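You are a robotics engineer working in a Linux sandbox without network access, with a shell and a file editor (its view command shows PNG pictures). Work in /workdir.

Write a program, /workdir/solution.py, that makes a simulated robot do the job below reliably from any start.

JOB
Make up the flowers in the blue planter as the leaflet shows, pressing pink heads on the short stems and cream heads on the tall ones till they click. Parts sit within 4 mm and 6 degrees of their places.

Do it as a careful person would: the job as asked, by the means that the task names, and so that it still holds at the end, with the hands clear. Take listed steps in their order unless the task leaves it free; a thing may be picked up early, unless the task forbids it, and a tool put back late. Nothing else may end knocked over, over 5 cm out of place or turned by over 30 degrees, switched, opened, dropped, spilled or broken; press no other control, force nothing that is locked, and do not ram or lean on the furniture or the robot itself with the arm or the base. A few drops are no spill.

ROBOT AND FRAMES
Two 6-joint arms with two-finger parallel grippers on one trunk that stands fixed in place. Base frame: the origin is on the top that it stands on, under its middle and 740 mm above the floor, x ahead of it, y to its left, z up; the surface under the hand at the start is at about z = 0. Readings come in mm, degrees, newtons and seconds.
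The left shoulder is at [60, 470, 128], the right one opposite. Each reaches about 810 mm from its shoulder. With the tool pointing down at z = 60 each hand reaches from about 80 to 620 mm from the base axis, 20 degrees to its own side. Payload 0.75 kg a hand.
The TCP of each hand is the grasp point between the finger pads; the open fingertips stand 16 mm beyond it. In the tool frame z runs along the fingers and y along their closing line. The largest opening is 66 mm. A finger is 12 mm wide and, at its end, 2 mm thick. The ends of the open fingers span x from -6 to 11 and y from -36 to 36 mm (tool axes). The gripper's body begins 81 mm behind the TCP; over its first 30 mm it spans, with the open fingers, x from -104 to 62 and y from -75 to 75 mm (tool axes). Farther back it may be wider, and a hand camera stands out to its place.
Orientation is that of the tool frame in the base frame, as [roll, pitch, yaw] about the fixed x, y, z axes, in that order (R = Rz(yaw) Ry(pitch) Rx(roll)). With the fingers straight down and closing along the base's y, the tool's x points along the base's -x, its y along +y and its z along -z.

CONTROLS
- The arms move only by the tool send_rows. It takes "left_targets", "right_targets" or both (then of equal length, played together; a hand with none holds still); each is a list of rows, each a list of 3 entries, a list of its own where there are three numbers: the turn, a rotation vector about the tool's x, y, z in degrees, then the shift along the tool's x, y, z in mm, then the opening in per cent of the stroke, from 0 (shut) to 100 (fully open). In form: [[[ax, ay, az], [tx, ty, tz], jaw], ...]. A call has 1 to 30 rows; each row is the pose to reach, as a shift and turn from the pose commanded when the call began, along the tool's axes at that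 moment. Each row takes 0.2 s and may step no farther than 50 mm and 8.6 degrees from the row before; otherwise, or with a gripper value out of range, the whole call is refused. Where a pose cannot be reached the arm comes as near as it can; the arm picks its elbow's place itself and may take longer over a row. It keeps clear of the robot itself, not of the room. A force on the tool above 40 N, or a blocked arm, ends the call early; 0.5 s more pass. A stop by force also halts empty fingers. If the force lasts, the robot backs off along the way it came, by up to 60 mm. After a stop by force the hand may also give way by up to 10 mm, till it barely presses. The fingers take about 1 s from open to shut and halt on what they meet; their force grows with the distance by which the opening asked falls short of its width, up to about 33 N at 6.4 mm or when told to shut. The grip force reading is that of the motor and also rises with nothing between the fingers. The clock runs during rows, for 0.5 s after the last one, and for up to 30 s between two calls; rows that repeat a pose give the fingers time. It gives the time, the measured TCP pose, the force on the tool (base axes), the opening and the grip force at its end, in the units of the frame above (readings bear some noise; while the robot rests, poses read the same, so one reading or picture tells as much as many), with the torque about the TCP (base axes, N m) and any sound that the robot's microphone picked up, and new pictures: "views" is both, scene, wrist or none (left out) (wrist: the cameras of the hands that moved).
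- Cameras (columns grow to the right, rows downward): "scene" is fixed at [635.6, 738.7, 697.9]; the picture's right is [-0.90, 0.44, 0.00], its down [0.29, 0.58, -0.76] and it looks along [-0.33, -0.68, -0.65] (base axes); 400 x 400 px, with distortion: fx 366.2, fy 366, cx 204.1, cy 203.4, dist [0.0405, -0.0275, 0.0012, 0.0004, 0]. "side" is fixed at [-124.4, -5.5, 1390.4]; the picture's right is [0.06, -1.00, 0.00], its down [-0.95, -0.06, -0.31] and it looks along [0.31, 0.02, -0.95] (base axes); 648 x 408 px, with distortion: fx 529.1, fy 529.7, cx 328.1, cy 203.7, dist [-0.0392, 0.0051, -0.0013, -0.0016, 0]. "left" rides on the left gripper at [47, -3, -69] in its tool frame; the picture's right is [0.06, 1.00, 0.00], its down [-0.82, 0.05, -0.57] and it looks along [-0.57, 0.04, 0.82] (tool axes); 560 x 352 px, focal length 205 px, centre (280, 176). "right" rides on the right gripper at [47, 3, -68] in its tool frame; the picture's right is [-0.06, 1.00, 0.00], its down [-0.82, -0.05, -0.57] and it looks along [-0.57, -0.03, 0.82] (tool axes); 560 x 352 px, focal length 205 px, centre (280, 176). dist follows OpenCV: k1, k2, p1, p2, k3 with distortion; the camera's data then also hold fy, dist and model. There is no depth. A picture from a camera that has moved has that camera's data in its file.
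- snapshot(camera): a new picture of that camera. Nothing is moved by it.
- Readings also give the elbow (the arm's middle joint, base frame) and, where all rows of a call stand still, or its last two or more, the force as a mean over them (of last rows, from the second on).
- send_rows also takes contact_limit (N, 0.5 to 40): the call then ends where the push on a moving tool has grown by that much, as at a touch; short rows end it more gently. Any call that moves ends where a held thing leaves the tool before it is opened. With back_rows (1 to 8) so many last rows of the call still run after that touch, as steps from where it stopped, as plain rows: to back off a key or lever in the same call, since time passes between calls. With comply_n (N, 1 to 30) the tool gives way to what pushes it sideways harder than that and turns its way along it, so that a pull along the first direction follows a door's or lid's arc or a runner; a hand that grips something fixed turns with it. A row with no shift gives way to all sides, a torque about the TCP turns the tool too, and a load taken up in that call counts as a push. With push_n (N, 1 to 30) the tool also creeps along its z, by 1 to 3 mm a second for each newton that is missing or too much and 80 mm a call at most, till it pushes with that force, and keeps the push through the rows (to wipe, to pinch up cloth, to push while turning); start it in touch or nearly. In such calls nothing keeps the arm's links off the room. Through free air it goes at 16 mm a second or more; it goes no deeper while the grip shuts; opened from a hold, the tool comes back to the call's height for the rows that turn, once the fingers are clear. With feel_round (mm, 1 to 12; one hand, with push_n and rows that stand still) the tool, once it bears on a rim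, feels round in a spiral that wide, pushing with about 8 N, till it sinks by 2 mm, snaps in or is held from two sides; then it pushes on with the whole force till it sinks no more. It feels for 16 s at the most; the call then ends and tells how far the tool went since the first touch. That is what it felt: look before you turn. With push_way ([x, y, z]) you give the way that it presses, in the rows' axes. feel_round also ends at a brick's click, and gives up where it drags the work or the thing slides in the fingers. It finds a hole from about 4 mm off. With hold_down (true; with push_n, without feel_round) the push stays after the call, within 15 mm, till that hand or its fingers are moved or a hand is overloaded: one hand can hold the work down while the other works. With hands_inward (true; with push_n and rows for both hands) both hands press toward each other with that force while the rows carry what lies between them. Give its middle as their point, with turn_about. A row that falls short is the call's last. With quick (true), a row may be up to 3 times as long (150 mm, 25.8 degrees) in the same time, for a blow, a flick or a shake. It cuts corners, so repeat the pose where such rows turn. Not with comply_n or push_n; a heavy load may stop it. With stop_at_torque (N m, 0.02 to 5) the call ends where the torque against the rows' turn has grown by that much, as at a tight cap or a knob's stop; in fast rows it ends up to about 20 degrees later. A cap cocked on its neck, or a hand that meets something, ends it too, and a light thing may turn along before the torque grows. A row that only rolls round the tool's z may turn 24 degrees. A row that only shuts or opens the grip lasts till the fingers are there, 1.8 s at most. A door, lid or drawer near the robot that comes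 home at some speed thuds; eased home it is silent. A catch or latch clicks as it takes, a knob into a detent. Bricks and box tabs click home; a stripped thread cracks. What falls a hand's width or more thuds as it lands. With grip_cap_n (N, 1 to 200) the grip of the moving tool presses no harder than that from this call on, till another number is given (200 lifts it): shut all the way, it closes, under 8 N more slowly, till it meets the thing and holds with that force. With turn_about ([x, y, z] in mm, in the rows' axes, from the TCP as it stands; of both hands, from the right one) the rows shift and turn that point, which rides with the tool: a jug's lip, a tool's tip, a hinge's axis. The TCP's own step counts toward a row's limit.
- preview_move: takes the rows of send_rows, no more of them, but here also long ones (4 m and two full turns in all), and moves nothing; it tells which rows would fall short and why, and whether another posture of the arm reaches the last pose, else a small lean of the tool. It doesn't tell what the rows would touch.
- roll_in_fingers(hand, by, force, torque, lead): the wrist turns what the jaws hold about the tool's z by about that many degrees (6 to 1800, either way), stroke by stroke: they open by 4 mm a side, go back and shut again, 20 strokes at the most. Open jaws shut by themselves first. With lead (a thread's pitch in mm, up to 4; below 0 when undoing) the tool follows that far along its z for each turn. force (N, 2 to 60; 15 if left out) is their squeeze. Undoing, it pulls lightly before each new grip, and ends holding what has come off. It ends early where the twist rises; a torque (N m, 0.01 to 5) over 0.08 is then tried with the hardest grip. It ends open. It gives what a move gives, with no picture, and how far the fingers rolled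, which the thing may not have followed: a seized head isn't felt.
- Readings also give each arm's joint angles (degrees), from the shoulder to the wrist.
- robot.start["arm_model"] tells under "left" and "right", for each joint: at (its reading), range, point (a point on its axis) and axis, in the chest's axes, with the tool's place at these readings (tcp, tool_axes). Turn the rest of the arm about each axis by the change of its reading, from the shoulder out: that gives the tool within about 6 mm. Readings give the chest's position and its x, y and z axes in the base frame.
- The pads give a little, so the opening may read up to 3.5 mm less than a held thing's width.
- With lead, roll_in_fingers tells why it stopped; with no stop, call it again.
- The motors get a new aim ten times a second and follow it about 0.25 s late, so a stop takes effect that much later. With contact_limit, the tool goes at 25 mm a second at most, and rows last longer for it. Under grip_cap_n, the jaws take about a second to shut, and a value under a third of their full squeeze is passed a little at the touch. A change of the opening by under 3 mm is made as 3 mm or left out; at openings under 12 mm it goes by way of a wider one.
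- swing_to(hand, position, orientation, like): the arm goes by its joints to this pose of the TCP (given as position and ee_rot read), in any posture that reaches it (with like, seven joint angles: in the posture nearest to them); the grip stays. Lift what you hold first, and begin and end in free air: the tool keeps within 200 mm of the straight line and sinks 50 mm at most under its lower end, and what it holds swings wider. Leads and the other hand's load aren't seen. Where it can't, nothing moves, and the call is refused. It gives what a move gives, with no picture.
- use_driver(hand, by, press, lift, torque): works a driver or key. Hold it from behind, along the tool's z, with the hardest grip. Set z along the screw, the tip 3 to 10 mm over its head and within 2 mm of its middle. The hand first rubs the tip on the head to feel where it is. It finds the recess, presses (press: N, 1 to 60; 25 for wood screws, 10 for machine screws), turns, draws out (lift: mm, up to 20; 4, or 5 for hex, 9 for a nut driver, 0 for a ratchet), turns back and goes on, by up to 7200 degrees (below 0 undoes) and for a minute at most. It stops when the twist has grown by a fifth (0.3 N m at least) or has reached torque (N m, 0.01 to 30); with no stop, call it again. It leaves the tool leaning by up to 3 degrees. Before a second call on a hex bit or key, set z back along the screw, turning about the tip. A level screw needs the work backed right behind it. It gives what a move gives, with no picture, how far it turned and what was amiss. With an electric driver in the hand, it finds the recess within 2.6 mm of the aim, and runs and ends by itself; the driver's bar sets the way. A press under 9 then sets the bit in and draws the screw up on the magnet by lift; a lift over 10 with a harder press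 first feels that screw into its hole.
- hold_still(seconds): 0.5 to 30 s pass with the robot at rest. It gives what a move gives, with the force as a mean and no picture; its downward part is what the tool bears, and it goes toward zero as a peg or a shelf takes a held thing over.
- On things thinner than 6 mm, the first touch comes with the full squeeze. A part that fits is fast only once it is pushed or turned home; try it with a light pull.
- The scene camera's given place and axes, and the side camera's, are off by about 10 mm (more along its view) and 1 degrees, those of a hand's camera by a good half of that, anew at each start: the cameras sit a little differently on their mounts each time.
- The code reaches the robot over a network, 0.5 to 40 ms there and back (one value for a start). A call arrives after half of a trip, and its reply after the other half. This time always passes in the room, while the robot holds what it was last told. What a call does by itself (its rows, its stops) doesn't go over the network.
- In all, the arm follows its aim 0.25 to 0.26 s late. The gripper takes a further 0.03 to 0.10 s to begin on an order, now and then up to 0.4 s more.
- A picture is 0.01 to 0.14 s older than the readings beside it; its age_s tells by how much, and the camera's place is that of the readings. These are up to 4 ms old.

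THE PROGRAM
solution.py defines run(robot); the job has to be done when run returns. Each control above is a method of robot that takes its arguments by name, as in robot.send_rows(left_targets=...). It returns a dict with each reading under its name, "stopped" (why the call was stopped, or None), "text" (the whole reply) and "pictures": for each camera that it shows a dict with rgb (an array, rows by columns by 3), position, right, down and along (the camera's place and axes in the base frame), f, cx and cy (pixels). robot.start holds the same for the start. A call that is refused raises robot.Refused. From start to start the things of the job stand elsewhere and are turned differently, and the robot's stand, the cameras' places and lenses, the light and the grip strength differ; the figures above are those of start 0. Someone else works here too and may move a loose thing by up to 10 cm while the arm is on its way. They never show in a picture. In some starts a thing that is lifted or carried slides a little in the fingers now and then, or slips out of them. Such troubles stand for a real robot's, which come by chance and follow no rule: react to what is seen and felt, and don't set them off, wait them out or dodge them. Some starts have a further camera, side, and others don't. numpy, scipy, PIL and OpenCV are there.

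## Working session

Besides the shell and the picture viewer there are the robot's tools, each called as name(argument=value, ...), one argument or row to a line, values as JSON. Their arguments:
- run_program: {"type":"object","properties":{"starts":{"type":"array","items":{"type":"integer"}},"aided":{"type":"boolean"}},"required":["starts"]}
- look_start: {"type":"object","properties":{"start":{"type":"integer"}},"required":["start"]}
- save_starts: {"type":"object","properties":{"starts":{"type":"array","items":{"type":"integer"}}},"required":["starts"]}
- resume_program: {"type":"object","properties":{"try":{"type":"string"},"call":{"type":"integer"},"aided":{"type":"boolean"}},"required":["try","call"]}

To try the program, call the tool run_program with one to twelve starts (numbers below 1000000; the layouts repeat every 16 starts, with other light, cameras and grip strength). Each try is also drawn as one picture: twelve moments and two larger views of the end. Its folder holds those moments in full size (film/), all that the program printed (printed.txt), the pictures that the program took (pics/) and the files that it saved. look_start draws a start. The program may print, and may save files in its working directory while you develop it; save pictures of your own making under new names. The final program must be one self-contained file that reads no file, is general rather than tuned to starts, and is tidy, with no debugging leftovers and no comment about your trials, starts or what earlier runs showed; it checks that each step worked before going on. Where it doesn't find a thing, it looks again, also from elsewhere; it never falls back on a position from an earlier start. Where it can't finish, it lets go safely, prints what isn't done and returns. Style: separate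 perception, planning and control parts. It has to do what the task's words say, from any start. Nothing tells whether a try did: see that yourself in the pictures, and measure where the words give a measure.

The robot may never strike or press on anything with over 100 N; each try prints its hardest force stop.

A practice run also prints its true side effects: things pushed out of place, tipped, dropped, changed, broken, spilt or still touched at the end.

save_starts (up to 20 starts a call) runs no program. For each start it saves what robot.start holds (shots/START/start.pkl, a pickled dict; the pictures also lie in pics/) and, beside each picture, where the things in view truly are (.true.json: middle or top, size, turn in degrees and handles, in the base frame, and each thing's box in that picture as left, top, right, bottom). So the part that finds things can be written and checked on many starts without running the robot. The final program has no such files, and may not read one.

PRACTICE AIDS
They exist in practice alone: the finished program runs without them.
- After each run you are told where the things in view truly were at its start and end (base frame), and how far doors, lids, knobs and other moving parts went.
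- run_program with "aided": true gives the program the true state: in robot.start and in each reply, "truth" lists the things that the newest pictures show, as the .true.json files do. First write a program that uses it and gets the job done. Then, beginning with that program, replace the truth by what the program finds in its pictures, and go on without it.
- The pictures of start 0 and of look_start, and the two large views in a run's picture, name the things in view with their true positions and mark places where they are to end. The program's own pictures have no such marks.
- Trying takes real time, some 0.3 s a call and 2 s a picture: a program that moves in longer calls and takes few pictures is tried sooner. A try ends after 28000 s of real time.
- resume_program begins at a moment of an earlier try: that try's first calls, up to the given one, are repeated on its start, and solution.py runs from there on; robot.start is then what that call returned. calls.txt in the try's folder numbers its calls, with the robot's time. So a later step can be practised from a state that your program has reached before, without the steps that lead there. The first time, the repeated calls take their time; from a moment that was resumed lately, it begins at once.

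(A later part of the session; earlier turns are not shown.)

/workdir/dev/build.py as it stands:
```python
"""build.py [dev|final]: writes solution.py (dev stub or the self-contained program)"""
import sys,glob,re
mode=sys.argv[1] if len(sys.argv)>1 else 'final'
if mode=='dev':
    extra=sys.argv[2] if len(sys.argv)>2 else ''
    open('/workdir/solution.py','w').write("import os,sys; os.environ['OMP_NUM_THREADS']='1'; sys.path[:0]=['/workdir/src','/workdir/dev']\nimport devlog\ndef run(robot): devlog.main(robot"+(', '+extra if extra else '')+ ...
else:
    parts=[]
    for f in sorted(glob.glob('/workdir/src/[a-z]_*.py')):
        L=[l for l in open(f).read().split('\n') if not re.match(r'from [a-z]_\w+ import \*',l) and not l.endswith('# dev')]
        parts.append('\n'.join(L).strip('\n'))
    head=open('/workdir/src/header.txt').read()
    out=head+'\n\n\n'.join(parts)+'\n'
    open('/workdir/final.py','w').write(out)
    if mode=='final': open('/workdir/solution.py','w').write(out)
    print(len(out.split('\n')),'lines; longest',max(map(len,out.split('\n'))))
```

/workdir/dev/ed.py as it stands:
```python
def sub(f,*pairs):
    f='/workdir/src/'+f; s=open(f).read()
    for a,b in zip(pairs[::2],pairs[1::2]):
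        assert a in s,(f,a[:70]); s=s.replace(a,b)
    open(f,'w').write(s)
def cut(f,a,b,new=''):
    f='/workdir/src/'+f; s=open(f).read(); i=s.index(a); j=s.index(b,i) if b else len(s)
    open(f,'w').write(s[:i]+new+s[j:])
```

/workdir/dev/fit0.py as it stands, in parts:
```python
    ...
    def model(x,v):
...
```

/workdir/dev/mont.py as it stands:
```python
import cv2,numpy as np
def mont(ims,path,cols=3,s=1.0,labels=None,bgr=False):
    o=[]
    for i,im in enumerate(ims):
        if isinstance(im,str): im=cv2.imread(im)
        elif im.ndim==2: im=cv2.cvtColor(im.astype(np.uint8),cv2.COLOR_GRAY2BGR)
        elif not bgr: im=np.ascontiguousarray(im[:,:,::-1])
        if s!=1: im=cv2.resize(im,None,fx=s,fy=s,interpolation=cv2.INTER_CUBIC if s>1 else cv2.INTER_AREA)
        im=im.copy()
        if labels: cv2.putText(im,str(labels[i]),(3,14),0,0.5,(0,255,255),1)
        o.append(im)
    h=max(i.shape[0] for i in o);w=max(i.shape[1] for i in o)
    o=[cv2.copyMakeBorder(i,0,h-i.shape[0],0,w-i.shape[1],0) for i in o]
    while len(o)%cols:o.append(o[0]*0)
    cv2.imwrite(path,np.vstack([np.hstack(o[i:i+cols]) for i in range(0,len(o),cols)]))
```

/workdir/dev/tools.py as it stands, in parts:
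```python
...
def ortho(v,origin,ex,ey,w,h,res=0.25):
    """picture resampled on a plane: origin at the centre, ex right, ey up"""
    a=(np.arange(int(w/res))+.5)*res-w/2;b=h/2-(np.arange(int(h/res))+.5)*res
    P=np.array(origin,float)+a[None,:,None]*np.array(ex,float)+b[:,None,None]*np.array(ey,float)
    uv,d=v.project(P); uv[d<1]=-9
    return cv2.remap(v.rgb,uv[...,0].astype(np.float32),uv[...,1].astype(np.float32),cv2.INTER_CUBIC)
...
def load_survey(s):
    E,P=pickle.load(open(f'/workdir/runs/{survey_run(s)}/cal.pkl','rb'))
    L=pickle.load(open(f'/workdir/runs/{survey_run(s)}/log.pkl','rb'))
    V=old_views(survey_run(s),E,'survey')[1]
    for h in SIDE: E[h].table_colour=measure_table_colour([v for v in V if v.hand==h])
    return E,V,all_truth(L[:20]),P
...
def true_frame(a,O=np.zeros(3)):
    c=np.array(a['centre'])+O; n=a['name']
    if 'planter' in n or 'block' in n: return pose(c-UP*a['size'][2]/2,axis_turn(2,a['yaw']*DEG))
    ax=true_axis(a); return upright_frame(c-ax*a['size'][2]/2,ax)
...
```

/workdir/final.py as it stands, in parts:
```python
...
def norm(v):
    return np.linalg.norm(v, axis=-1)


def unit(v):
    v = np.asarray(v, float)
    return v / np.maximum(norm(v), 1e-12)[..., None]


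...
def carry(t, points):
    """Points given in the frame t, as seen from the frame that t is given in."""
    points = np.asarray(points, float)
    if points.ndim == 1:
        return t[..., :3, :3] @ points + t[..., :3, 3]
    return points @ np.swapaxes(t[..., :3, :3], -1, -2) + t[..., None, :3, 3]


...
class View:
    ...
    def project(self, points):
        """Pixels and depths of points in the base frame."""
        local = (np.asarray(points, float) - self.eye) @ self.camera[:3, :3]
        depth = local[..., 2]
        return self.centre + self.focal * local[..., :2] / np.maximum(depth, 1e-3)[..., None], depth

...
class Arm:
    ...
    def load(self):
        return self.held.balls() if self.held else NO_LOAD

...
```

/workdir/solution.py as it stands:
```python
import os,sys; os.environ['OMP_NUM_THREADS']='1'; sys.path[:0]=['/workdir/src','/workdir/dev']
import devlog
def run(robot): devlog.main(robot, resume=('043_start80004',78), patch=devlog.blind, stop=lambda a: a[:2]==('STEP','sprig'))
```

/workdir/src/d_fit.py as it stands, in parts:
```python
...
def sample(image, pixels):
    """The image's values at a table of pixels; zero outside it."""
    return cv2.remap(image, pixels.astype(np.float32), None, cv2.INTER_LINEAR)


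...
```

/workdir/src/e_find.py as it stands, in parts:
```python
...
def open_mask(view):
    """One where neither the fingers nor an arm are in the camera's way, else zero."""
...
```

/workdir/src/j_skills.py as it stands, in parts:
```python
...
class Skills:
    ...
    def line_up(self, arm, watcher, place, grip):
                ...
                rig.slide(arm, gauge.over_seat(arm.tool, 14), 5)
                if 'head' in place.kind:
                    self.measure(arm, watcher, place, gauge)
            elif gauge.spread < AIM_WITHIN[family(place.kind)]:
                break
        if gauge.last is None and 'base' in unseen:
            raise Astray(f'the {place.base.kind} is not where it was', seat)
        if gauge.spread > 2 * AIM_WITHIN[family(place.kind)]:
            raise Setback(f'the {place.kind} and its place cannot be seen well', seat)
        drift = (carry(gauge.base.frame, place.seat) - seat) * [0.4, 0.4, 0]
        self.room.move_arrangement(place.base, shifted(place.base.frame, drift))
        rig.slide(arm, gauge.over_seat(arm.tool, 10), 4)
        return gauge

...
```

```bash
cd /workdir/dev; python - <<'E'
from ed import *
sub('j_skills.py','''cannot be seen well', seat)''','''cannot be seen well', None if 'part' in unseen else seat)''')
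E
cd ..; python dev/build.py final; python -m pyflakes solution.py 2>&1 | head; python -c "import solution"; diff bak/cand_v3.py solution.py; cp solution.py bak/cand_v4.py; rm -rf bak/src_v4; cp -r src bak/src_v4
```

```text
2925 lines; longest 120
python3.13: No module named pyflakes
681a682,690
> def cut_off_behind(view, corners):
>     """The corners of that part of a convex piece which lies well in front of a camera."""
>     depth = view.project(corners)[1] - 15
>     ahead = depth > 0
>     share = depth[ahead, None] / (depth[ahead, None] - depth[~ahead])
>     cuts = corners[ahead, None] + share[..., None] * (corners[~ahead] - corners[ahead, None])
>     return np.vstack([corners[ahead], cuts.reshape(-1, 3)])
> 
> 
687,691c696,699
<         pixels, depth = view.project(corners)
<         facing = unit(view.eye - corners.mean(0)) @ frame[:3, 2]
<         if piece.colour is None:
<             corners, pixels, depth = corners[depth > 15], pixels[depth > 15], depth[depth > 15]
<         if len(depth) > 2 and depth.min() > 15 and (facing * piece.mark > 0.35 or not piece.mark):
---
>         to_eye = view.eye - corners.mean(0)
>         corners = cut_off_behind(view, corners)
>         if len(corners) > 2 and (unit(to_eye) @ frame[:3, 2] * piece.mark > 0.35 or not piece.mark):
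>             pixels, depth = view.project(corners)
695c703
<                           unit(sides)[:, ::-1] * [1, -1], norm(corners.mean(0) - view.eye)))
---
>                           unit(sides)[:, ::-1] * [1, -1], norm(to_eye)))
751c759
<         self.hits, self.heights, self.endwise, self.colours = np.zeros((4, 0))
---
>         (self.hits, self.colours), (self.places, self.facings) = np.zeros((2, 0)), np.zeros((2, 0, 3))
776,777c784,785
<                               clearness * (np.abs(miss) < near), carry(inverse(frame), points)[:, 2],
<                               (unit(slope) @ frame[:3, 2]) ** 2, np.full(len(miss), piece.colour)))
---
>                               clearness * (np.abs(miss) < near), carry(inverse(frame), points),
>                               (unit(slope) @ frame[:3, :3]) ** 2, np.full(len(miss), piece.colour)))
779c787,788
<             self.agreement, (self.hits, self.heights, self.endwise, self.colours) = 0.0, np.zeros((4, 0))
---
>             self.agreement = 0.0
>             (self.hits, self.colours), (self.places, self.facings) = np.zeros((2, 0)), np.zeros((2, 0, 3))
781c790
<         rows, misses, weights, self.hits, self.heights, self.endwise, self.colours = map(np.concatenate, zip(*found))
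---
>         rows, misses, weights, self.hits, self.places, self.facings, self.colours = map(np.concatenate, zip(*found))
795,797c804,806
<     def end_seen(self, height):
<         """How well (0 to 1) the pictures bear out that the part ends at this height."""
<         weight = self.endwise * (np.abs(self.heights - height) < 2.5)
---
>     def end_seen(self, place, axis=2):
>         """How well (0 to 1) the pictures bear out that the part ends at this place along one of its axes."""
>         weight = self.facings[:, axis] * (np.abs(self.places[:, axis] - place) < 2.5)
931a941,951
> def fits_farther_along(fit):
>     """Whether the block fits a picture better elsewhere along its length, where its sides would look the same."""
>     def score(one):
>         return one.agreement + 0.2 * max(one.end_seen(side * BLOCK_SIZE[0] / 2, 0) for side in (-1, 1))
> 
>     others = (fit_thing(Thing('block', fit.frame @ pose(slide * EX)), fit.views, 5, 1.0, fit.screens)
>               for slide in np.r_[-104:-8:8, 16:105:8])
>     return any(score(other) > score(fit) + 0.07 and len(other.hits) > len(fit.hits) / 2
>                and norm(other.frame[:3, 3] - fit.frame[:3, 3]) > 9 for other in others)
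> 
> 
1103c1123
<                  @ held.frame @ pose(slide * UP))
---
>                  @ held.frame @ pose(slide * (EX if held.kind == 'block' else UP)))
2328c2348
<         if fit.agreement < LEAST_AGREEMENT:
---
>         if fit.agreement < LEAST_AGREEMENT or thing.kind == 'block' and fits_farther_along(fit):
2505c2525
<             raise Setback(f'the {place.kind} and its place cannot be seen well')
---
>             raise Setback(f'the {place.kind} and its place cannot be seen well', None if 'part' in unseen else seat)
2544a2565
>         self.slide_back(arm, gauge)
2546a2568,2576
>     @staticmethod
>     def slide_back(arm, gauge):
>         """If seating the block has dragged the planter, slides both back to where the planter stood."""
>         arm.relax()
>         aside = gauge.aside(arm.tool)
>         if norm(aside) > 3:
>             arm.creep(gauge.foot, carry(arm.tool, gauge.foot) - aside, -unit(aside), 2.5, 14.0)
>             arm.relax()
> 
2740c2770,2773
<         """Takes the held part a step toward a place; gives it once fitted."""
---
>         """Takes the held part a step toward a place; gives it once fitted.
> 
>         A part that is put down after trouble may have sat otherwise than it seemed, so it is looked at anew.
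>         """
2751c2784,2787
<                 self.within_reach.add(skills.put_down(transfer.place))
---
>                 part = skills.put_down(transfer.place)
>                 self.within_reach.add(part)
>                 if arm.tries_left < 0:
>                     self.rig.look_around(part.middle)
```

run_program(
  starts=[90000,90001,90002,90003,90004,90005],
)

```text
start 90000: the program ran to its end; ended at 1599 s after 1002 calls; force stops 0; side effects: none; picture: runs/046_start90000/film.png
truly, at the start (base frame, mm): blue stoneware planter middle [212.0, 35.0, 22.0], turned -92.0 degrees; drilled oak block middle [437.0, 46.0, 25.0], turned -91.0 degrees; leaf sprig middle [250.0, -300.0, 26.0], turned 5.0 degrees; leaf sprig middle [344.0, -43.0, 26.0], turned 87.0 degrees; leaf sprig middle [541.0, -31.0, 26.0], turned -13.0 degrees; leaf sprig middle [550.0, -167.0, 26.0], turned -177.0 degrees; short flower stem middle [393.0, -172.0, 73.0], turned -86.0 degrees; short flower stem middle [398.0, -237.0, 73.0], turned -86.0 degrees; short flower stem middle [403.0, -303.0, 73.0], turned -86.0 degrees; tall flower stem middle [448.0, -137.0, 97.0], turned -86.0 degrees; tall flower stem middle [453.0, -203.0, 97.0], turned -86.0 degrees; tall flower stem middle [458.0, -268.0, 97.0], turned -86.0 degrees; tall flower stem middle [463.0, -333.0, 97.0], turned -86.0 degrees; pink flower head middle [171.0, 300.0, 20.0], turned 136.0 degrees; pink flower head middle [366.0, 465.0, 30.0], turned 89.0 degrees; pink flower head middle [433.0, 474.0, 30.0], turned 81.0 degrees
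truly, at the end (base frame, mm): blue stoneware planter middle [210.0, 39.0, 22.0], turned -90.0 degrees; drilled oak block middle [210.0, 40.0, 33.0], turned -90.0 degrees; leaf sprig middle [194.0, 145.0, 69.0], turned 178.0 degrees; leaf sprig middle [194.0, 75.0, 69.0], turned 110.0 degrees; leaf sprig middle [194.0, 5.0, 69.0], turned -94.0 degrees; leaf sprig middle [193.0, -65.0, 69.0], turned 142.0 degrees; short flower stem middle [194.0, -30.0, 75.0], turned -15.0 degrees; short flower stem middle [194.0, 40.0, 75.0], turned -45.0 degrees; short flower stem middle [194.0, 110.0, 75.0], turned -15.0 degrees; tall flower stem middle [225.0, -65.0, 99.0], turned -71.0 degrees; tall flower stem middle [225.0, 5.0, 99.0], turned -45.0 degrees; tall flower stem middle [226.0, 75.0, 99.0], turned -33.0 degrees; tall flower stem middle [225.0, 146.0, 99.0], turned -37.0 degrees; pink flower head middle [194.0, 110.0, 154.0], turned 103.0 degrees; pink flower head middle [194.0, 40.0, 153.0], turned 42.0 degrees; pink flower head middle [194.0, -30.0, 153.0], turned 34.0 degrees
The arrangement is made up.

start 90001: the program ran to its end; ended at 1586 s after 1057 calls; force stops 0; side effects: none; picture: runs/046_start90001/film.png
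truly, at the start (base frame, mm): blue stoneware planter middle [227.0, 124.0, 22.0], turned -101.0 degrees; drilled oak block middle [474.0, 70.0, 25.0], turned -112.0 degrees; leaf sprig middle [394.0, -316.0, 39.0], turned 54.0 degrees; leaf sprig middle [116.0, -206.0, 26.0], turned -99.0 degrees; leaf sprig middle [324.0, -160.0, 26.0], turned 100.0 degrees; leaf sprig middle [733.0, -204.0, 16.0], turned -90.0 degrees; short flower stem middle [458.0, -134.0, 73.0], turned -89.0 degrees; short flower stem middle [459.0, -200.0, 73.0], turned -89.0 degrees; short flower stem middle [460.0, -266.0, 73.0], turned -89.0 degrees; tall flower stem middle [515.0, -102.0, 97.0], turned -89.0 degrees; tall flower stem middle [516.0, -168.0, 97.0], turned -89.0 degrees; tall flower stem middle [517.0, -234.0, 97.0], turned -89.0 degrees; tall flower stem middle [518.0, -299.0, 97.0], turned -89.0 degrees; pink flower head middle [336.0, 120.0, 20.0], turned -105.0 degrees; pink flower head middle [237.0, 562.0, 20.0], turned 61.0 degrees; pink flower head middle [319.0, 411.0, 30.0], turned 21.0 degrees
truly, at the end (base frame, mm): blue stoneware planter middle [229.0, 126.0, 22.0], turned -101.0 degrees; drilled oak block middle [228.0, 125.0, 33.0], turned -101.0 degrees; leaf sprig middle [205.0, 94.0, 69.0], turned 115.0 degrees; leaf sprig middle [219.0, 163.0, 69.0], turned -129.0 degrees; leaf sprig middle [232.0, 232.0, 69.0], turned 81.0 degrees; leaf sprig middle [192.0, 25.0, 69.0], turned -49.0 degrees; short flower stem middle [199.0, 59.0, 75.0], turned -56.0 degrees; short flower stem middle [212.0, 129.0, 75.0], turned -29.0 degrees; short flower stem middle [226.0, 197.0, 75.0], turned -26.0 degrees; tall flower stem middle [264.0, 225.0, 99.0], turned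 -88.0 degrees; tall flower stem middle [222.0, 21.0, 99.0], turned -57.0 degrees; tall flower stem middle [236.0, 89.0, 99.0], turned -46.0 degrees; tall flower stem middle [249.0, 158.0, 99.0], turned -57.0 degrees; pink flower head middle [199.0, 59.0, 153.0], turned -27.0 degrees; pink flower head middle [226.0, 197.0, 153.0], turned -3.0 degrees; pink flower head middle [212.0, 129.0, 153.0], turned -36.0 degrees
pink head: the pink head missed its stem
The arrangement is made up.

start 90002: the program ran to its end; ended at 1696 s after 1037 calls; force stops 0; side effects: none; picture: runs/046_start90002/film.png
truly, at the start (base frame, mm): blue stoneware planter middle [167.0, 45.0, 22.0], turned -87.0 degrees; drilled oak block middle [353.0, 16.0, 25.0], turned -100.0 degrees; leaf sprig middle [214.0, -149.0, 26.0], turned -129.0 degrees; leaf sprig middle [480.0, -115.0, 26.0], turned 37.0 degrees; leaf sprig middle [471.0, -235.0, 26.0], turned -176.0 degrees; leaf sprig middle [98.0, -268.0, 26.0], turned 133.0 degrees; short flower stem middle [355.0, -204.0, 73.0], turned -90.0 degrees; short flower stem middle [355.0, -270.0, 73.0], turned -90.0 degrees; short flower stem middle [355.0, -336.0, 73.0], turned -90.0 degrees; tall flower stem middle [413.0, -174.0, 97.0], turned -90.0 degrees; tall flower stem middle [413.0, -240.0, 97.0], turned -90.0 degrees; tall flower stem middle [413.0, -306.0, 97.0], turned -90.0 degrees; tall flower stem middle [413.0, -371.0, 97.0], turned -90.0 degrees; pink flower head middle [427.0, 197.0, 30.0], turned -161.0 degrees; pink flower head middle [174.0, 237.0, 20.0], turned 160.0 degrees; pink flower head middle [544.0, 297.0, 20.0], turned -82.0 degrees
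truly, at the end (base frame, mm): blue stoneware planter middle [167.0, 45.0, 22.0], turned -87.0 degrees; drilled oak block middle [168.0, 44.0, 33.0], turned -87.0 degrees; leaf sprig middle [150.0, 78.0, 69.0], turned -75.0 degrees; leaf sprig middle [154.0, 8.0, 69.0], turned 166.0 degrees; leaf sprig middle [158.0, -62.0, 69.0], turned 177.0 degrees; leaf sprig middle [146.0, 148.0, 69.0], turned -119.0 degrees; short flower stem middle [156.0, -27.0, 75.0], turned -43.0 degrees; short flower stem middle [152.0, 43.0, 75.0], turned -42.0 degrees; short flower stem middle [148.0, 113.0, 75.0], turned -12.0 degrees; tall flower stem middle [189.0, -61.0, 99.0], turned -57.0 degrees; tall flower stem middle [184.0, 11.0, 99.0], turned -42.0 degrees; tall flower stem middle [182.0, 79.0, 99.0], turned -42.0 degrees; tall flower stem middle [178.0, 149.0, 99.0], turned 10.0 degrees; pink flower head middle [152.0, 43.0, 153.0], turned -173.0 degrees; pink flower head middle [148.0, 113.0, 153.0], turned 150.0 degrees; pink flower head middle [156.0, -27.0, 153.0], turned -132.0 degrees
sprig: the sprig has slipped in the fingers
short stem: the short stem did not go into its hole
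cream head: the cream head has slipped in the fingers
The arrangement is made up.

start 90003: the program ran to its end; ended at 1897 s after 1194 calls; force stops 0; side effects: none; picture: runs/046_start90003/film.png
truly, at the start (base frame, mm): blue stoneware planter middle [231.0, 8.0, 22.0], turned -109.0 degrees; drilled oak block middle [466.0, 39.0, 25.0], turned 94.0 degrees; leaf sprig middle [280.0, -4.0, 34.0], turned 12.0 degrees; leaf sprig middle [164.0, -257.0, 26.0], turned -6.0 degrees; leaf sprig middle [573.0, -271.0, 26.0], turned 136.0 degrees; leaf sprig middle [317.0, -316.0, 33.0], turned -27.0 degrees; short flower stem middle [405.0, -204.0, 73.0], turned -90.0 degrees; short flower stem middle [405.0, -270.0, 73.0], turned -90.0 degrees; short flower stem middle [405.0, -336.0, 73.0], turned -90.0 degrees; tall flower stem middle [463.0, -174.0, 97.0], turned -90.0 degrees; tall flower stem middle [463.0, -240.0, 97.0], turned -90.0 degrees; tall flower stem middle [463.0, -306.0, 97.0], turned -90.0 degrees; tall flower stem middle [463.0, -371.0, 97.0], turned -90.0 degrees; pink flower head middle [438.0, 340.0, 30.0], turned -115.0 degrees; pink flower head middle [188.0, 243.0, 20.0], turned 20.0 degrees; pink flower head middle [614.0, 286.0, 20.0], turned -155.0 degrees
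truly, at the end (base frame, mm): blue stoneware planter middle [231.0, 8.0, 22.0], turned -109.0 degrees; drilled oak block middle [231.0, 9.0, 33.0], turned 71.0 degrees; leaf sprig middle [258.0, 36.0, 69.0], turned 28.0 degrees; leaf sprig middle [212.0, -95.0, 69.0], turned 146.0 degrees; leaf sprig middle [281.0, 102.0, 69.0], turned 141.0 degrees; leaf sprig middle [234.0, -30.0, 69.0], turned 117.0 degrees; short flower stem middle [270.0, 70.0, 75.0], turned -38.0 degrees; short flower stem middle [246.0, 3.0, 75.0], turned -66.0 degrees; short flower stem middle [223.0, -63.0, 75.0], turned -75.0 degrees; tall flower stem middle [250.0, 115.0, 99.0], turned -55.0 degrees; tall flower stem middle [228.0, 47.0, 99.0], turned -64.0 degrees; tall flower stem middle [204.0, -17.0, 99.0], turned -34.0 degrees; tall flower stem middle [181.0, -85.0, 99.0], turned -34.0 degrees; pink flower head middle [246.0, 3.0, 153.0], turned 167.0 degrees; pink flower head middle [223.0, -63.0, 153.0], turned 58.0 degrees; pink flower head middle [270.0, 70.0, 153.0], turned 158.0 degrees
sprig: the sprig is not where it was
pink head: the pink head missed its stem
cream head: the cream head missed its stem
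cream head: the cream head missed its stem
The arrangement is made up.

start 90004: the program ran to its end; ended at 2342 s after 1353 calls; force stops 0; side effects: none; picture: runs/046_start90004/film.png
truly, at the start (base frame, mm): blue stoneware planter middle [285.0, 270.0, 22.0], turned -90.0 degrees; drilled oak block middle [506.0, 255.0, 25.0], turned -99.0 degrees; leaf sprig middle [385.0, 179.0, 26.0], turned 56.0 degrees; leaf sprig middle [558.0, -7.0, 26.0], turned -91.0 degrees; leaf sprig middle [567.0, -106.0, 26.0], turned -25.0 degrees; leaf sprig middle [168.0, -145.0, 26.0], turned -164.0 degrees; short flower stem middle [405.0, 46.0, 73.0], turned -90.0 degrees; short flower stem middle [405.0, -20.0, 73.0], turned -90.0 degrees; short flower stem middle [405.0, -86.0, 73.0], turned -90.0 degrees; tall flower stem middle [463.0, 76.0, 97.0], turned -90.0 degrees; tall flower stem middle [463.0, 10.0, 97.0], turned -90.0 degrees; tall flower stem middle [463.0, -56.0, 97.0], turned -90.0 degrees; tall flower stem middle [463.0, -121.0, 97.0], turned -90.0 degrees; pink flower head middle [474.0, 531.0, 30.0], turned -10.0 degrees; pink flower head middle [405.0, 511.0, 30.0], turned -59.0 degrees; pink flower head middle [539.0, 604.0, 20.0], turned 24.0 degrees
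truly, at the end (base frame, mm): blue stoneware planter middle [285.0, 270.0, 22.0], turned -90.0 degrees; drilled oak block middle [284.0, 271.0, 33.0], turned -90.0 degrees; leaf sprig middle [268.0, 306.0, 69.0], turned 149.0 degrees; leaf sprig middle [268.0, 166.0, 69.0], turned -47.0 degrees; leaf sprig middle [268.0, 236.0, 69.0], turned 172.0 degrees; leaf sprig middle [268.0, 376.0, 69.0], turned -35.0 degrees; short flower stem middle [268.0, 341.0, 75.0], turned -82.0 degrees; short flower stem middle [268.0, 271.0, 75.0], turned -92.0 degrees; short flower stem middle [268.0, 201.0, 75.0], turned -75.0 degrees; tall flower stem middle [300.0, 376.0, 99.0], turned -62.0 degrees; tall flower stem middle [299.0, 307.0, 99.0], turned -90.0 degrees; tall flower stem middle [300.0, 236.0, 99.0], turned -56.0 degrees; tall flower stem middle [300.0, 167.0, 99.0], turned -8.0 degrees; pink flower head middle [268.0, 341.0, 153.0], turned -10.0 degrees; pink flower head middle [268.0, 271.0, 153.0], turned -15.0 degrees; pink flower head middle [268.0, 201.0, 153.0], turned 10.0 degrees
pink head: the pink head has slipped in the fingers
cream head: the fingers did not get round the cream head
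cream head: the cream head missed its stem
cream head: the cream head missed its stem
cream head: the cream head is not where it was
cream head: no loose cream head is in sight
cream head: the cream head is not to be seen in the fingers
cream head: the cream head has slipped in the fingers
cream head: the cream head has slipped in the fingers
cream head: the cream head missed its stem
cream head: the cream head missed its stem
The arrangement is made up.

start 90005: the program ran to its end; ended at 1867 s after 1113 calls; force stops 0; side effects: none; picture: runs/046_start90005/film.png
truly, at the start (base frame, mm): blue stoneware planter middle [185.0, 256.0, 22.0], turned 7.0 degrees; drilled oak block middle [462.0, 142.0, 25.0], turned 117.0 degrees; leaf sprig middle [275.0, 102.0, 26.0], turned 119.0 degrees; leaf sprig middle [598.0, -139.0, 26.0], turned -63.0 degrees; leaf sprig middle [168.0, -146.0, 26.0], turned 46.0 degrees; leaf sprig middle [320.0, -168.0, 55.0], turned -63.0 degrees; short flower stem middle [405.0, -54.0, 73.0], turned -90.0 degrees; short flower stem middle [405.0, -120.0, 73.0], turned -90.0 degrees; short flower stem middle [405.0, -186.0, 73.0], turned -90.0 degrees; tall flower stem middle [463.0, -24.0, 97.0], turned -90.0 degrees; tall flower stem middle [463.0, -90.0, 97.0], turned -90.0 degrees; tall flower stem middle [463.0, -156.0, 97.0], turned -90.0 degrees; tall flower stem middle [463.0, -221.0, 97.0], turned -90.0 degrees; pink flower head middle [195.0, 391.0, 20.0], turned 174.0 degrees; pink flower head middle [450.0, 416.0, 30.0], turned -82.0 degrees; pink flower head middle [398.0, 618.0, 20.0], turned 7.0 degrees
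truly, at the end (base frame, mm): blue stoneware planter middle [187.0, 253.0, 22.0], turned 7.0 degrees; drilled oak block middle [188.0, 254.0, 33.0], turned -173.0 degrees; leaf sprig middle [289.0, 283.0, 69.0], turned -179.0 degrees; leaf sprig middle [151.0, 266.0, 69.0], turned 175.0 degrees; leaf sprig middle [221.0, 274.0, 69.0], turned -156.0 degrees; leaf sprig middle [81.0, 257.0, 69.0], turned -79.0 degrees; short flower stem middle [255.0, 279.0, 75.0], turned -76.0 degrees; short flower stem middle [186.0, 270.0, 75.0], turned -145.0 degrees; short flower stem middle [117.0, 261.0, 75.0], turned -66.0 degrees; tall flower stem middle [294.0, 252.0, 99.0], turned -74.0 degrees; tall flower stem middle [225.0, 243.0, 99.0], turned -102.0 degrees; tall flower stem middle [86.0, 225.0, 99.0], turned -48.0 degrees; tall flower stem middle [155.0, 234.0, 99.0], turned -37.0 degrees; pink flower head middle [117.0, 261.0, 154.0], turned -66.0 degrees; pink flower head middle [186.0, 270.0, 153.0], turned -89.0 degrees; pink flower head middle [255.0, 279.0, 154.0], turned -62.0 degrees
pink head: the pink head is not where it was
pink head: the right arm was held up on a straight move
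pink head: the pink head missed its stem
The arrangement is made up.
```

```bash
cd /workdir; cat dev/endpics.py; python dev/endpics.py 046; for d in runs/046*; do echo $d; grep -i "force\|hardest" $d/printed.txt | head -2; done; df -h /workdir | tail -1
```

```text
import sys,glob,cv2,numpy as np
rows=[]
for d in sorted(glob.glob(f'/workdir/runs/{sys.argv[1]}_start*')):
    P=[p for p in sorted(glob.glob(d+'/pics/*.png')+glob.glob(d+'/pics/*.jpg'),key=lambda p:int(p.split('/')[-1].split('_')[0]))][-3:]
    ims=[]
    for p in P:
        im=cv2.imread(p); im=np.clip(im*(120/im.mean()),0,255).astype(np.uint8)[56:296,120:440]
        im=cv2.resize(im,None,fx=1.4,fy=1.4,interpolation=cv2.INTER_CUBIC); cv2.putText(im,d[-8:],(3,16),0,.6,(0,255,255),2); ims.append(im)
    rows.append(np.hstack(ims))
cv2.imwrite('/workdir/v/a.png',np.vstack(rows[:3])); cv2.imwrite('/workdir/v/b.png',np.vstack(rows[3:] or rows))
runs/046_start90000
runs/046_start90001
runs/046_start90002
runs/046_start90003
runs/046_start90004
runs/046_start90005
/dev/vda        252G   16G   66G  20% /
```

View /workdir/v/a.png

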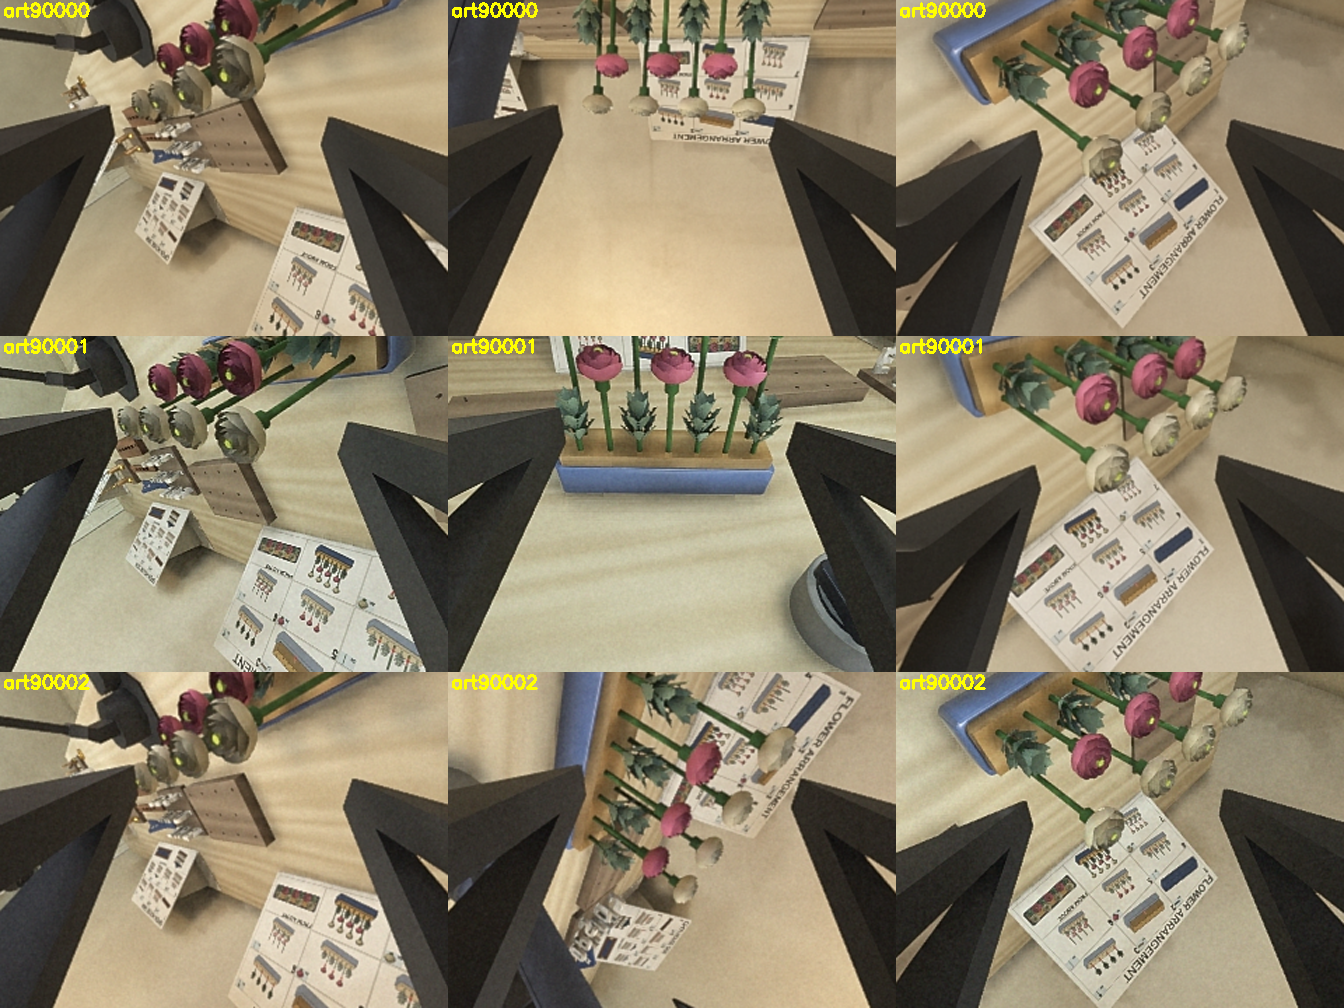

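View /workdir/v/b.png

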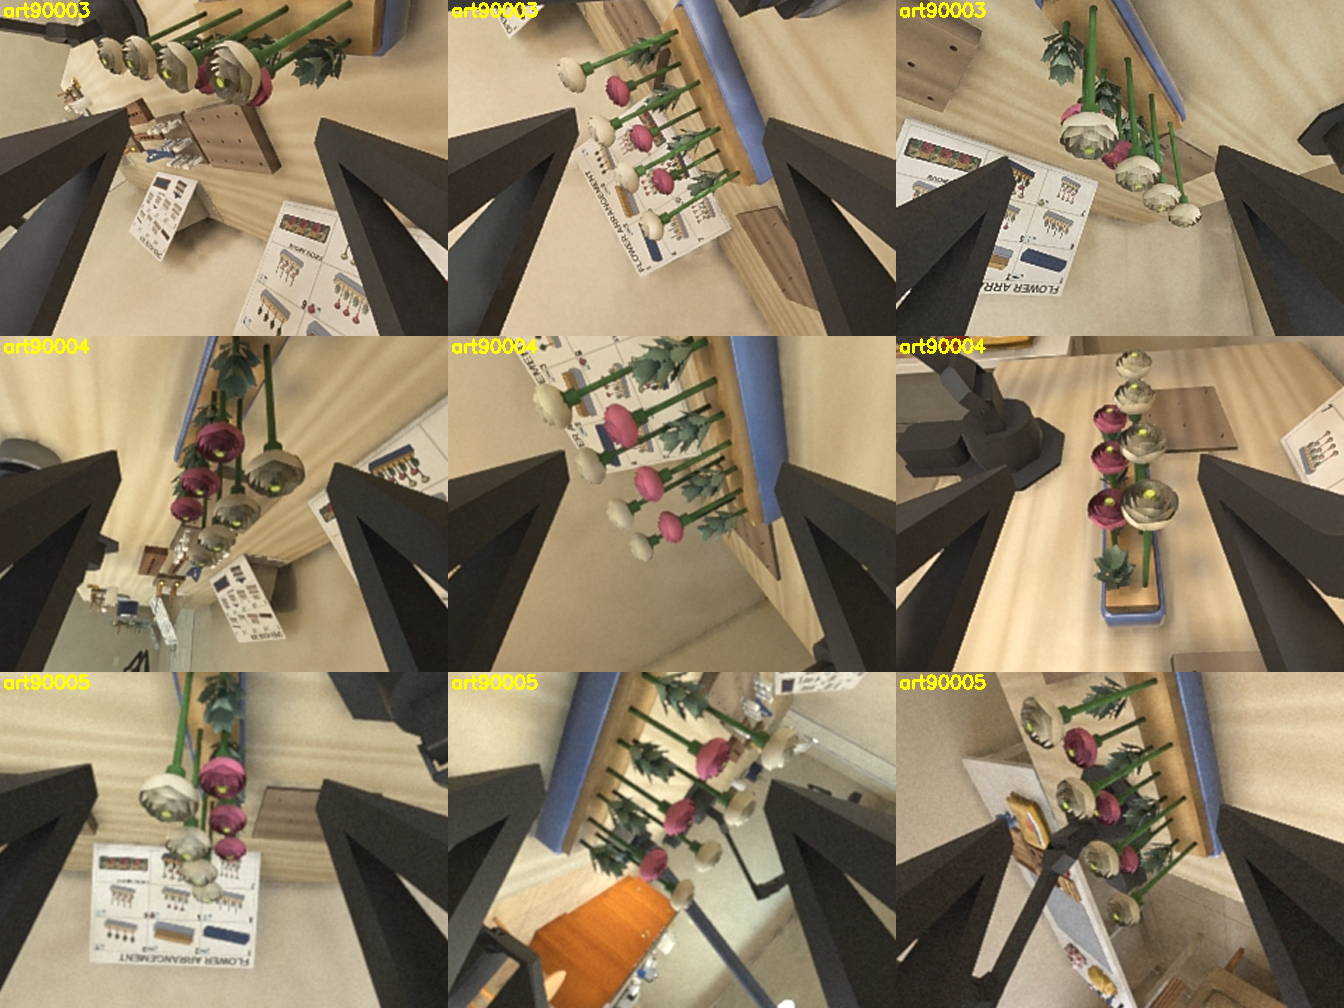

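View /workdir/runs/046_start90003/film.png

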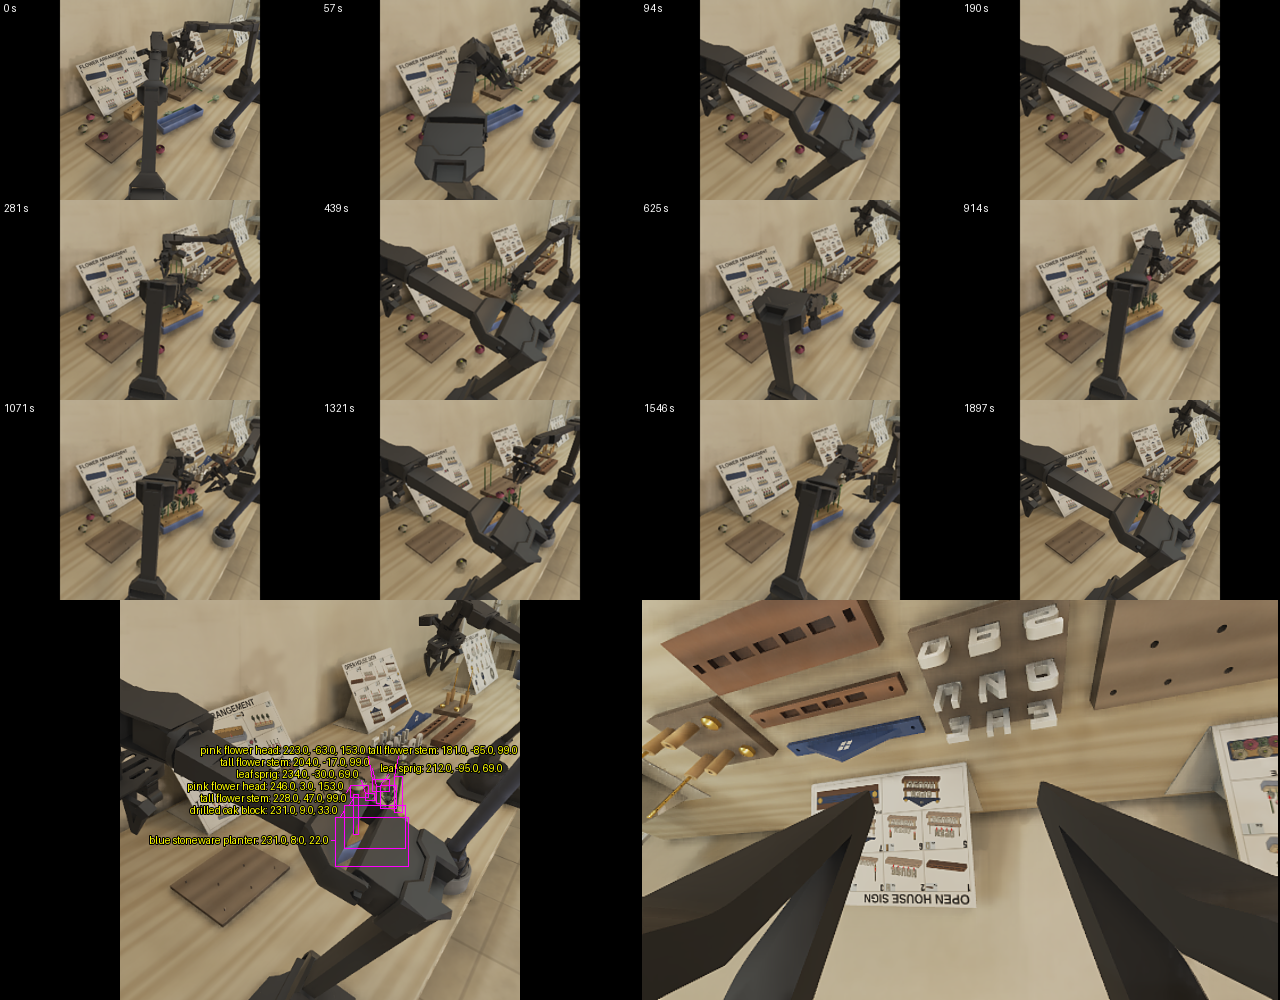

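look_start(
  start=3,
)

```text
clock: 0.0
left_position: [350.2, 54.2, 227.9]
left_ee_rot: [179.4, -0.4, 179.9]
left_force: [0.1, -0.4, -0.3]
left_moment: [0.03, 0.03, 0.02]
left_width: 66.0
left_finger_force: 0.0
left_joint angles: [55.1, 35.9, 0.0, 36.4, 0.0, 108.5, 54.9]
left_elbow: [187.8, 285.9, 336.0]
right_position: [338.5, -245.6, 274.7]
right_ee_rot: [-179.7, -0.6, 180.0]
right_force: [0.0, 0.3, -0.5]
right_moment: [0.01, -0.02, 0.01]
right_width: 66.0
right_finger_force: 0.1
right_joint angles: [38.8, 0.8, 0.0, 80.1, 0.2, 99.8, 38.7]
right_elbow: [109.8, -430.0, 427.1]
chest position: [0.0, 0.1, 128.0]
chest axes: [[1.0, 0.0, 0.0], [0.0, 1.0, 0.0], [0.0, 0.0, 1.0]]
pictures: runs/047_start3/pics/000_scene.png, runs/047_start3/pics/000_right.png, runs/047_start3/pics/000_left.png, runs/047_start3/pics/000_side.png
```

View /workdir/runs/047_start3/pics/000_side.png

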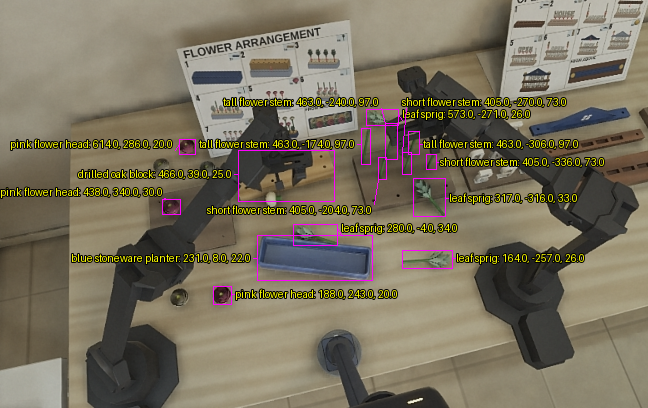

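```bash
cd /workdir; python - <<'E'
import json,glob
for s in range(16):
    T={}
    for f in glob.glob(f'shots/{s}/pics/*.true.json'):
        d=json.load(open(f)); 
        for a in (d['things'] if isinstance(d,dict) else d):
            if 'planter' in a['name'] or 'block' in a['name']: T[a['name']]=a
    print(s,[(k.split()[-1],a['centre'],a['yaw']) for k,a in sorted(T.items())])
d=json.load(open(glob.glob('shots/3/pics/*side*.true.json')[0])); print(json.dumps(d)[:1200]); print(d.keys() if isinstance(d,dict) else '')
E
ls v | head -50
```

```text
0 [('planter', [212.0, 35.0, 22.0], -92.0), ('block', [437.0, 46.0, 25.0], -91.0)]
1 [('planter', [227.0, 124.0, 22.0], -101.0), ('block', [474.0, 70.0, 25.0], -112.0)]
2 [('planter', [167.0, 45.0, 22.0], -87.0), ('block', [353.0, 16.0, 25.0], -100.0)]
3 [('planter', [231.0, 8.0, 22.0], -109.0), ('block', [466.0, 39.0, 25.0], 94.0)]
4 [('planter', [285.0, 270.0, 22.0], -90.0), ('block', [505.0, 256.0, 25.0], -99.0)]
5 [('planter', [185.0, 256.0, 22.0], 7.0), ('block', [462.0, 142.0, 25.0], 117.0)]
6 [('planter', [190.0, 47.0, 22.0], 83.0), ('block', [312.0, 97.0, 25.0], 99.0)]
7 [('planter', [331.0, 88.0, 22.0], -84.0), ('block', [479.0, 60.0, 25.0], -97.0)]
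8 [('planter', [125.0, 56.0, 22.0], 84.0), ('block', [385.0, 20.0, 25.0], -90.0)]
9 [('planter', [334.0, 116.0, 22.0], -91.0), ('block', [435.0, 120.0, 25.0], -90.0)]
10 [('planter', [143.0, 5.0, 22.0], 79.0), ('block', [382.0, 10.0, 25.0], 139.0)]
11 [('planter', [165.0, 59.0, 22.0], 84.0), ('block', [423.0, -33.0, 25.0], -89.0)]
12 [('planter', [185.0, -30.0, 22.0], -90.0), ('block', [335.0, -30.0, 25.0], -90.0)]
13 [('planter', [151.0, 160.0, 22.0], 171.0), ('block', [402.0, 86.0, 25.0], -96.0)]
14 [('planter', [235.0, 120.0, 22.0], -90.0), ('block', [429.0, 100.0, 25.0], -83.0)]
15 [('planter', [195.0, -115.0, 22.0], 105.0), ('block', [353.0, 70.0, 25.0], 87.0)]
{"time_s": 0.0, "things": [{"name": "blue stoneware planter", "centre": [231.0, 8.0, 22.0], "size": [272.0, 74.0, 44.0], "yaw": -109.0, "tilt": 0, "foot_top_z": [0.0, 44.0], "box": [257, 235, 372, 280]}, {"name": "drilled oak block", "centre": [466.0, 39.0, 25.0], "size": [256.0, 58.0, 50.0], "yaw": 94.0, "tilt": 0, "foot_top_z": [0.0, 50.0], "box": [238, 150, 334, 201]}, {"name": "leaf sprig", "centre": [280.0, -4.0, 34.0], "size": [45.0, 45.0, 122.0], "yaw": 12.0, "tilt": 109, "foot_top_z": [-12.0, 80.0], "box": [293, 224, 337, 245]}, {"name": "leaf sprig", "centre": [164.0, -257.0, 26.0], "size": [45.0, 45.0, 122.0], "yaw": -6.0, "tilt": 97, "foot_top_z": [-7.0, 60.0], "box": [402, 250, 452, 268]}, {"name": "leaf sprig", "centre": [573.0, -271.0, 26.0], "size": [45.0, 45.0, 122.0], "yaw": 136.0, "tilt": 97, "foot_top_z": [-10.0, 62.0], "box": [366, 109, 398, 125]}, {"name": "leaf sprig", "centre": [317.0, -316.0, 33.0], "size": [45.0, 45.0, 122.0], "yaw": -27.0, "tilt": 59, "foot_top_z": [-25.0, 91.0], "box": [413, 178, 445, 216]}, {"name": "short flower stem", "centre": [405.0, -204.0, 73.0], "size": [7.0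, 7.0, 134.0], "yaw": -90.0, "tilt": 0, "foot_top_z": [6.0, 140.0], "box":
dict_keys(['time_s', 'things'])
a.png
b.png
c.png
d.png
fric.npy
g0.png
g1.png
g2.png
g3.png
grip10.npy
grip100.npy
mask_left.png
mask_right.png
```

```bash
cd /workdir/dev; cat > t76.py <<'E'
from tools import *
rows=[]
for s in (0,8,11,4):
    E,V,T,P=load_survey(s); a=[a for a in T if 'planter' in a['name']][0]; F=true_frame(a); ims=[]
    for o,ex,ey,w,h,n in (([0,0,20],EX,EY,300,100,UP),([0,-37,22],EX,UP,300,60,-EY),([0,37,22],-EX,UP,300,60,EY)):
        O=carry(F,np.array(o,float)); R=F[:3,:3]
        def q(v):
            P=np.array([O+R@ex*x for x in (-130,0,130)]); px,d=v.project(P)
            return (sample(open_mask(v),px[None]).min()>0)*(d.min()>0)*(unit(v.eye-O)@(R@n))/norm(v.eye-O)
        v=max(V,key=q); im=ortho(v,O,R@ex,R@ey,w,h,.7); im=np.clip(im*(200/v.model.table_colour),0,255).astype(np.uint8)
        ims.append(cv2.copyMakeBorder(im,0,143-im.shape[0],0,2,0))
    rows.append(np.hstack(ims))
cv2.imwrite('/workdir/v/a.png',np.vstack(rows)[...,::-1])
E
python t76.py
```

```text
(no output)
```

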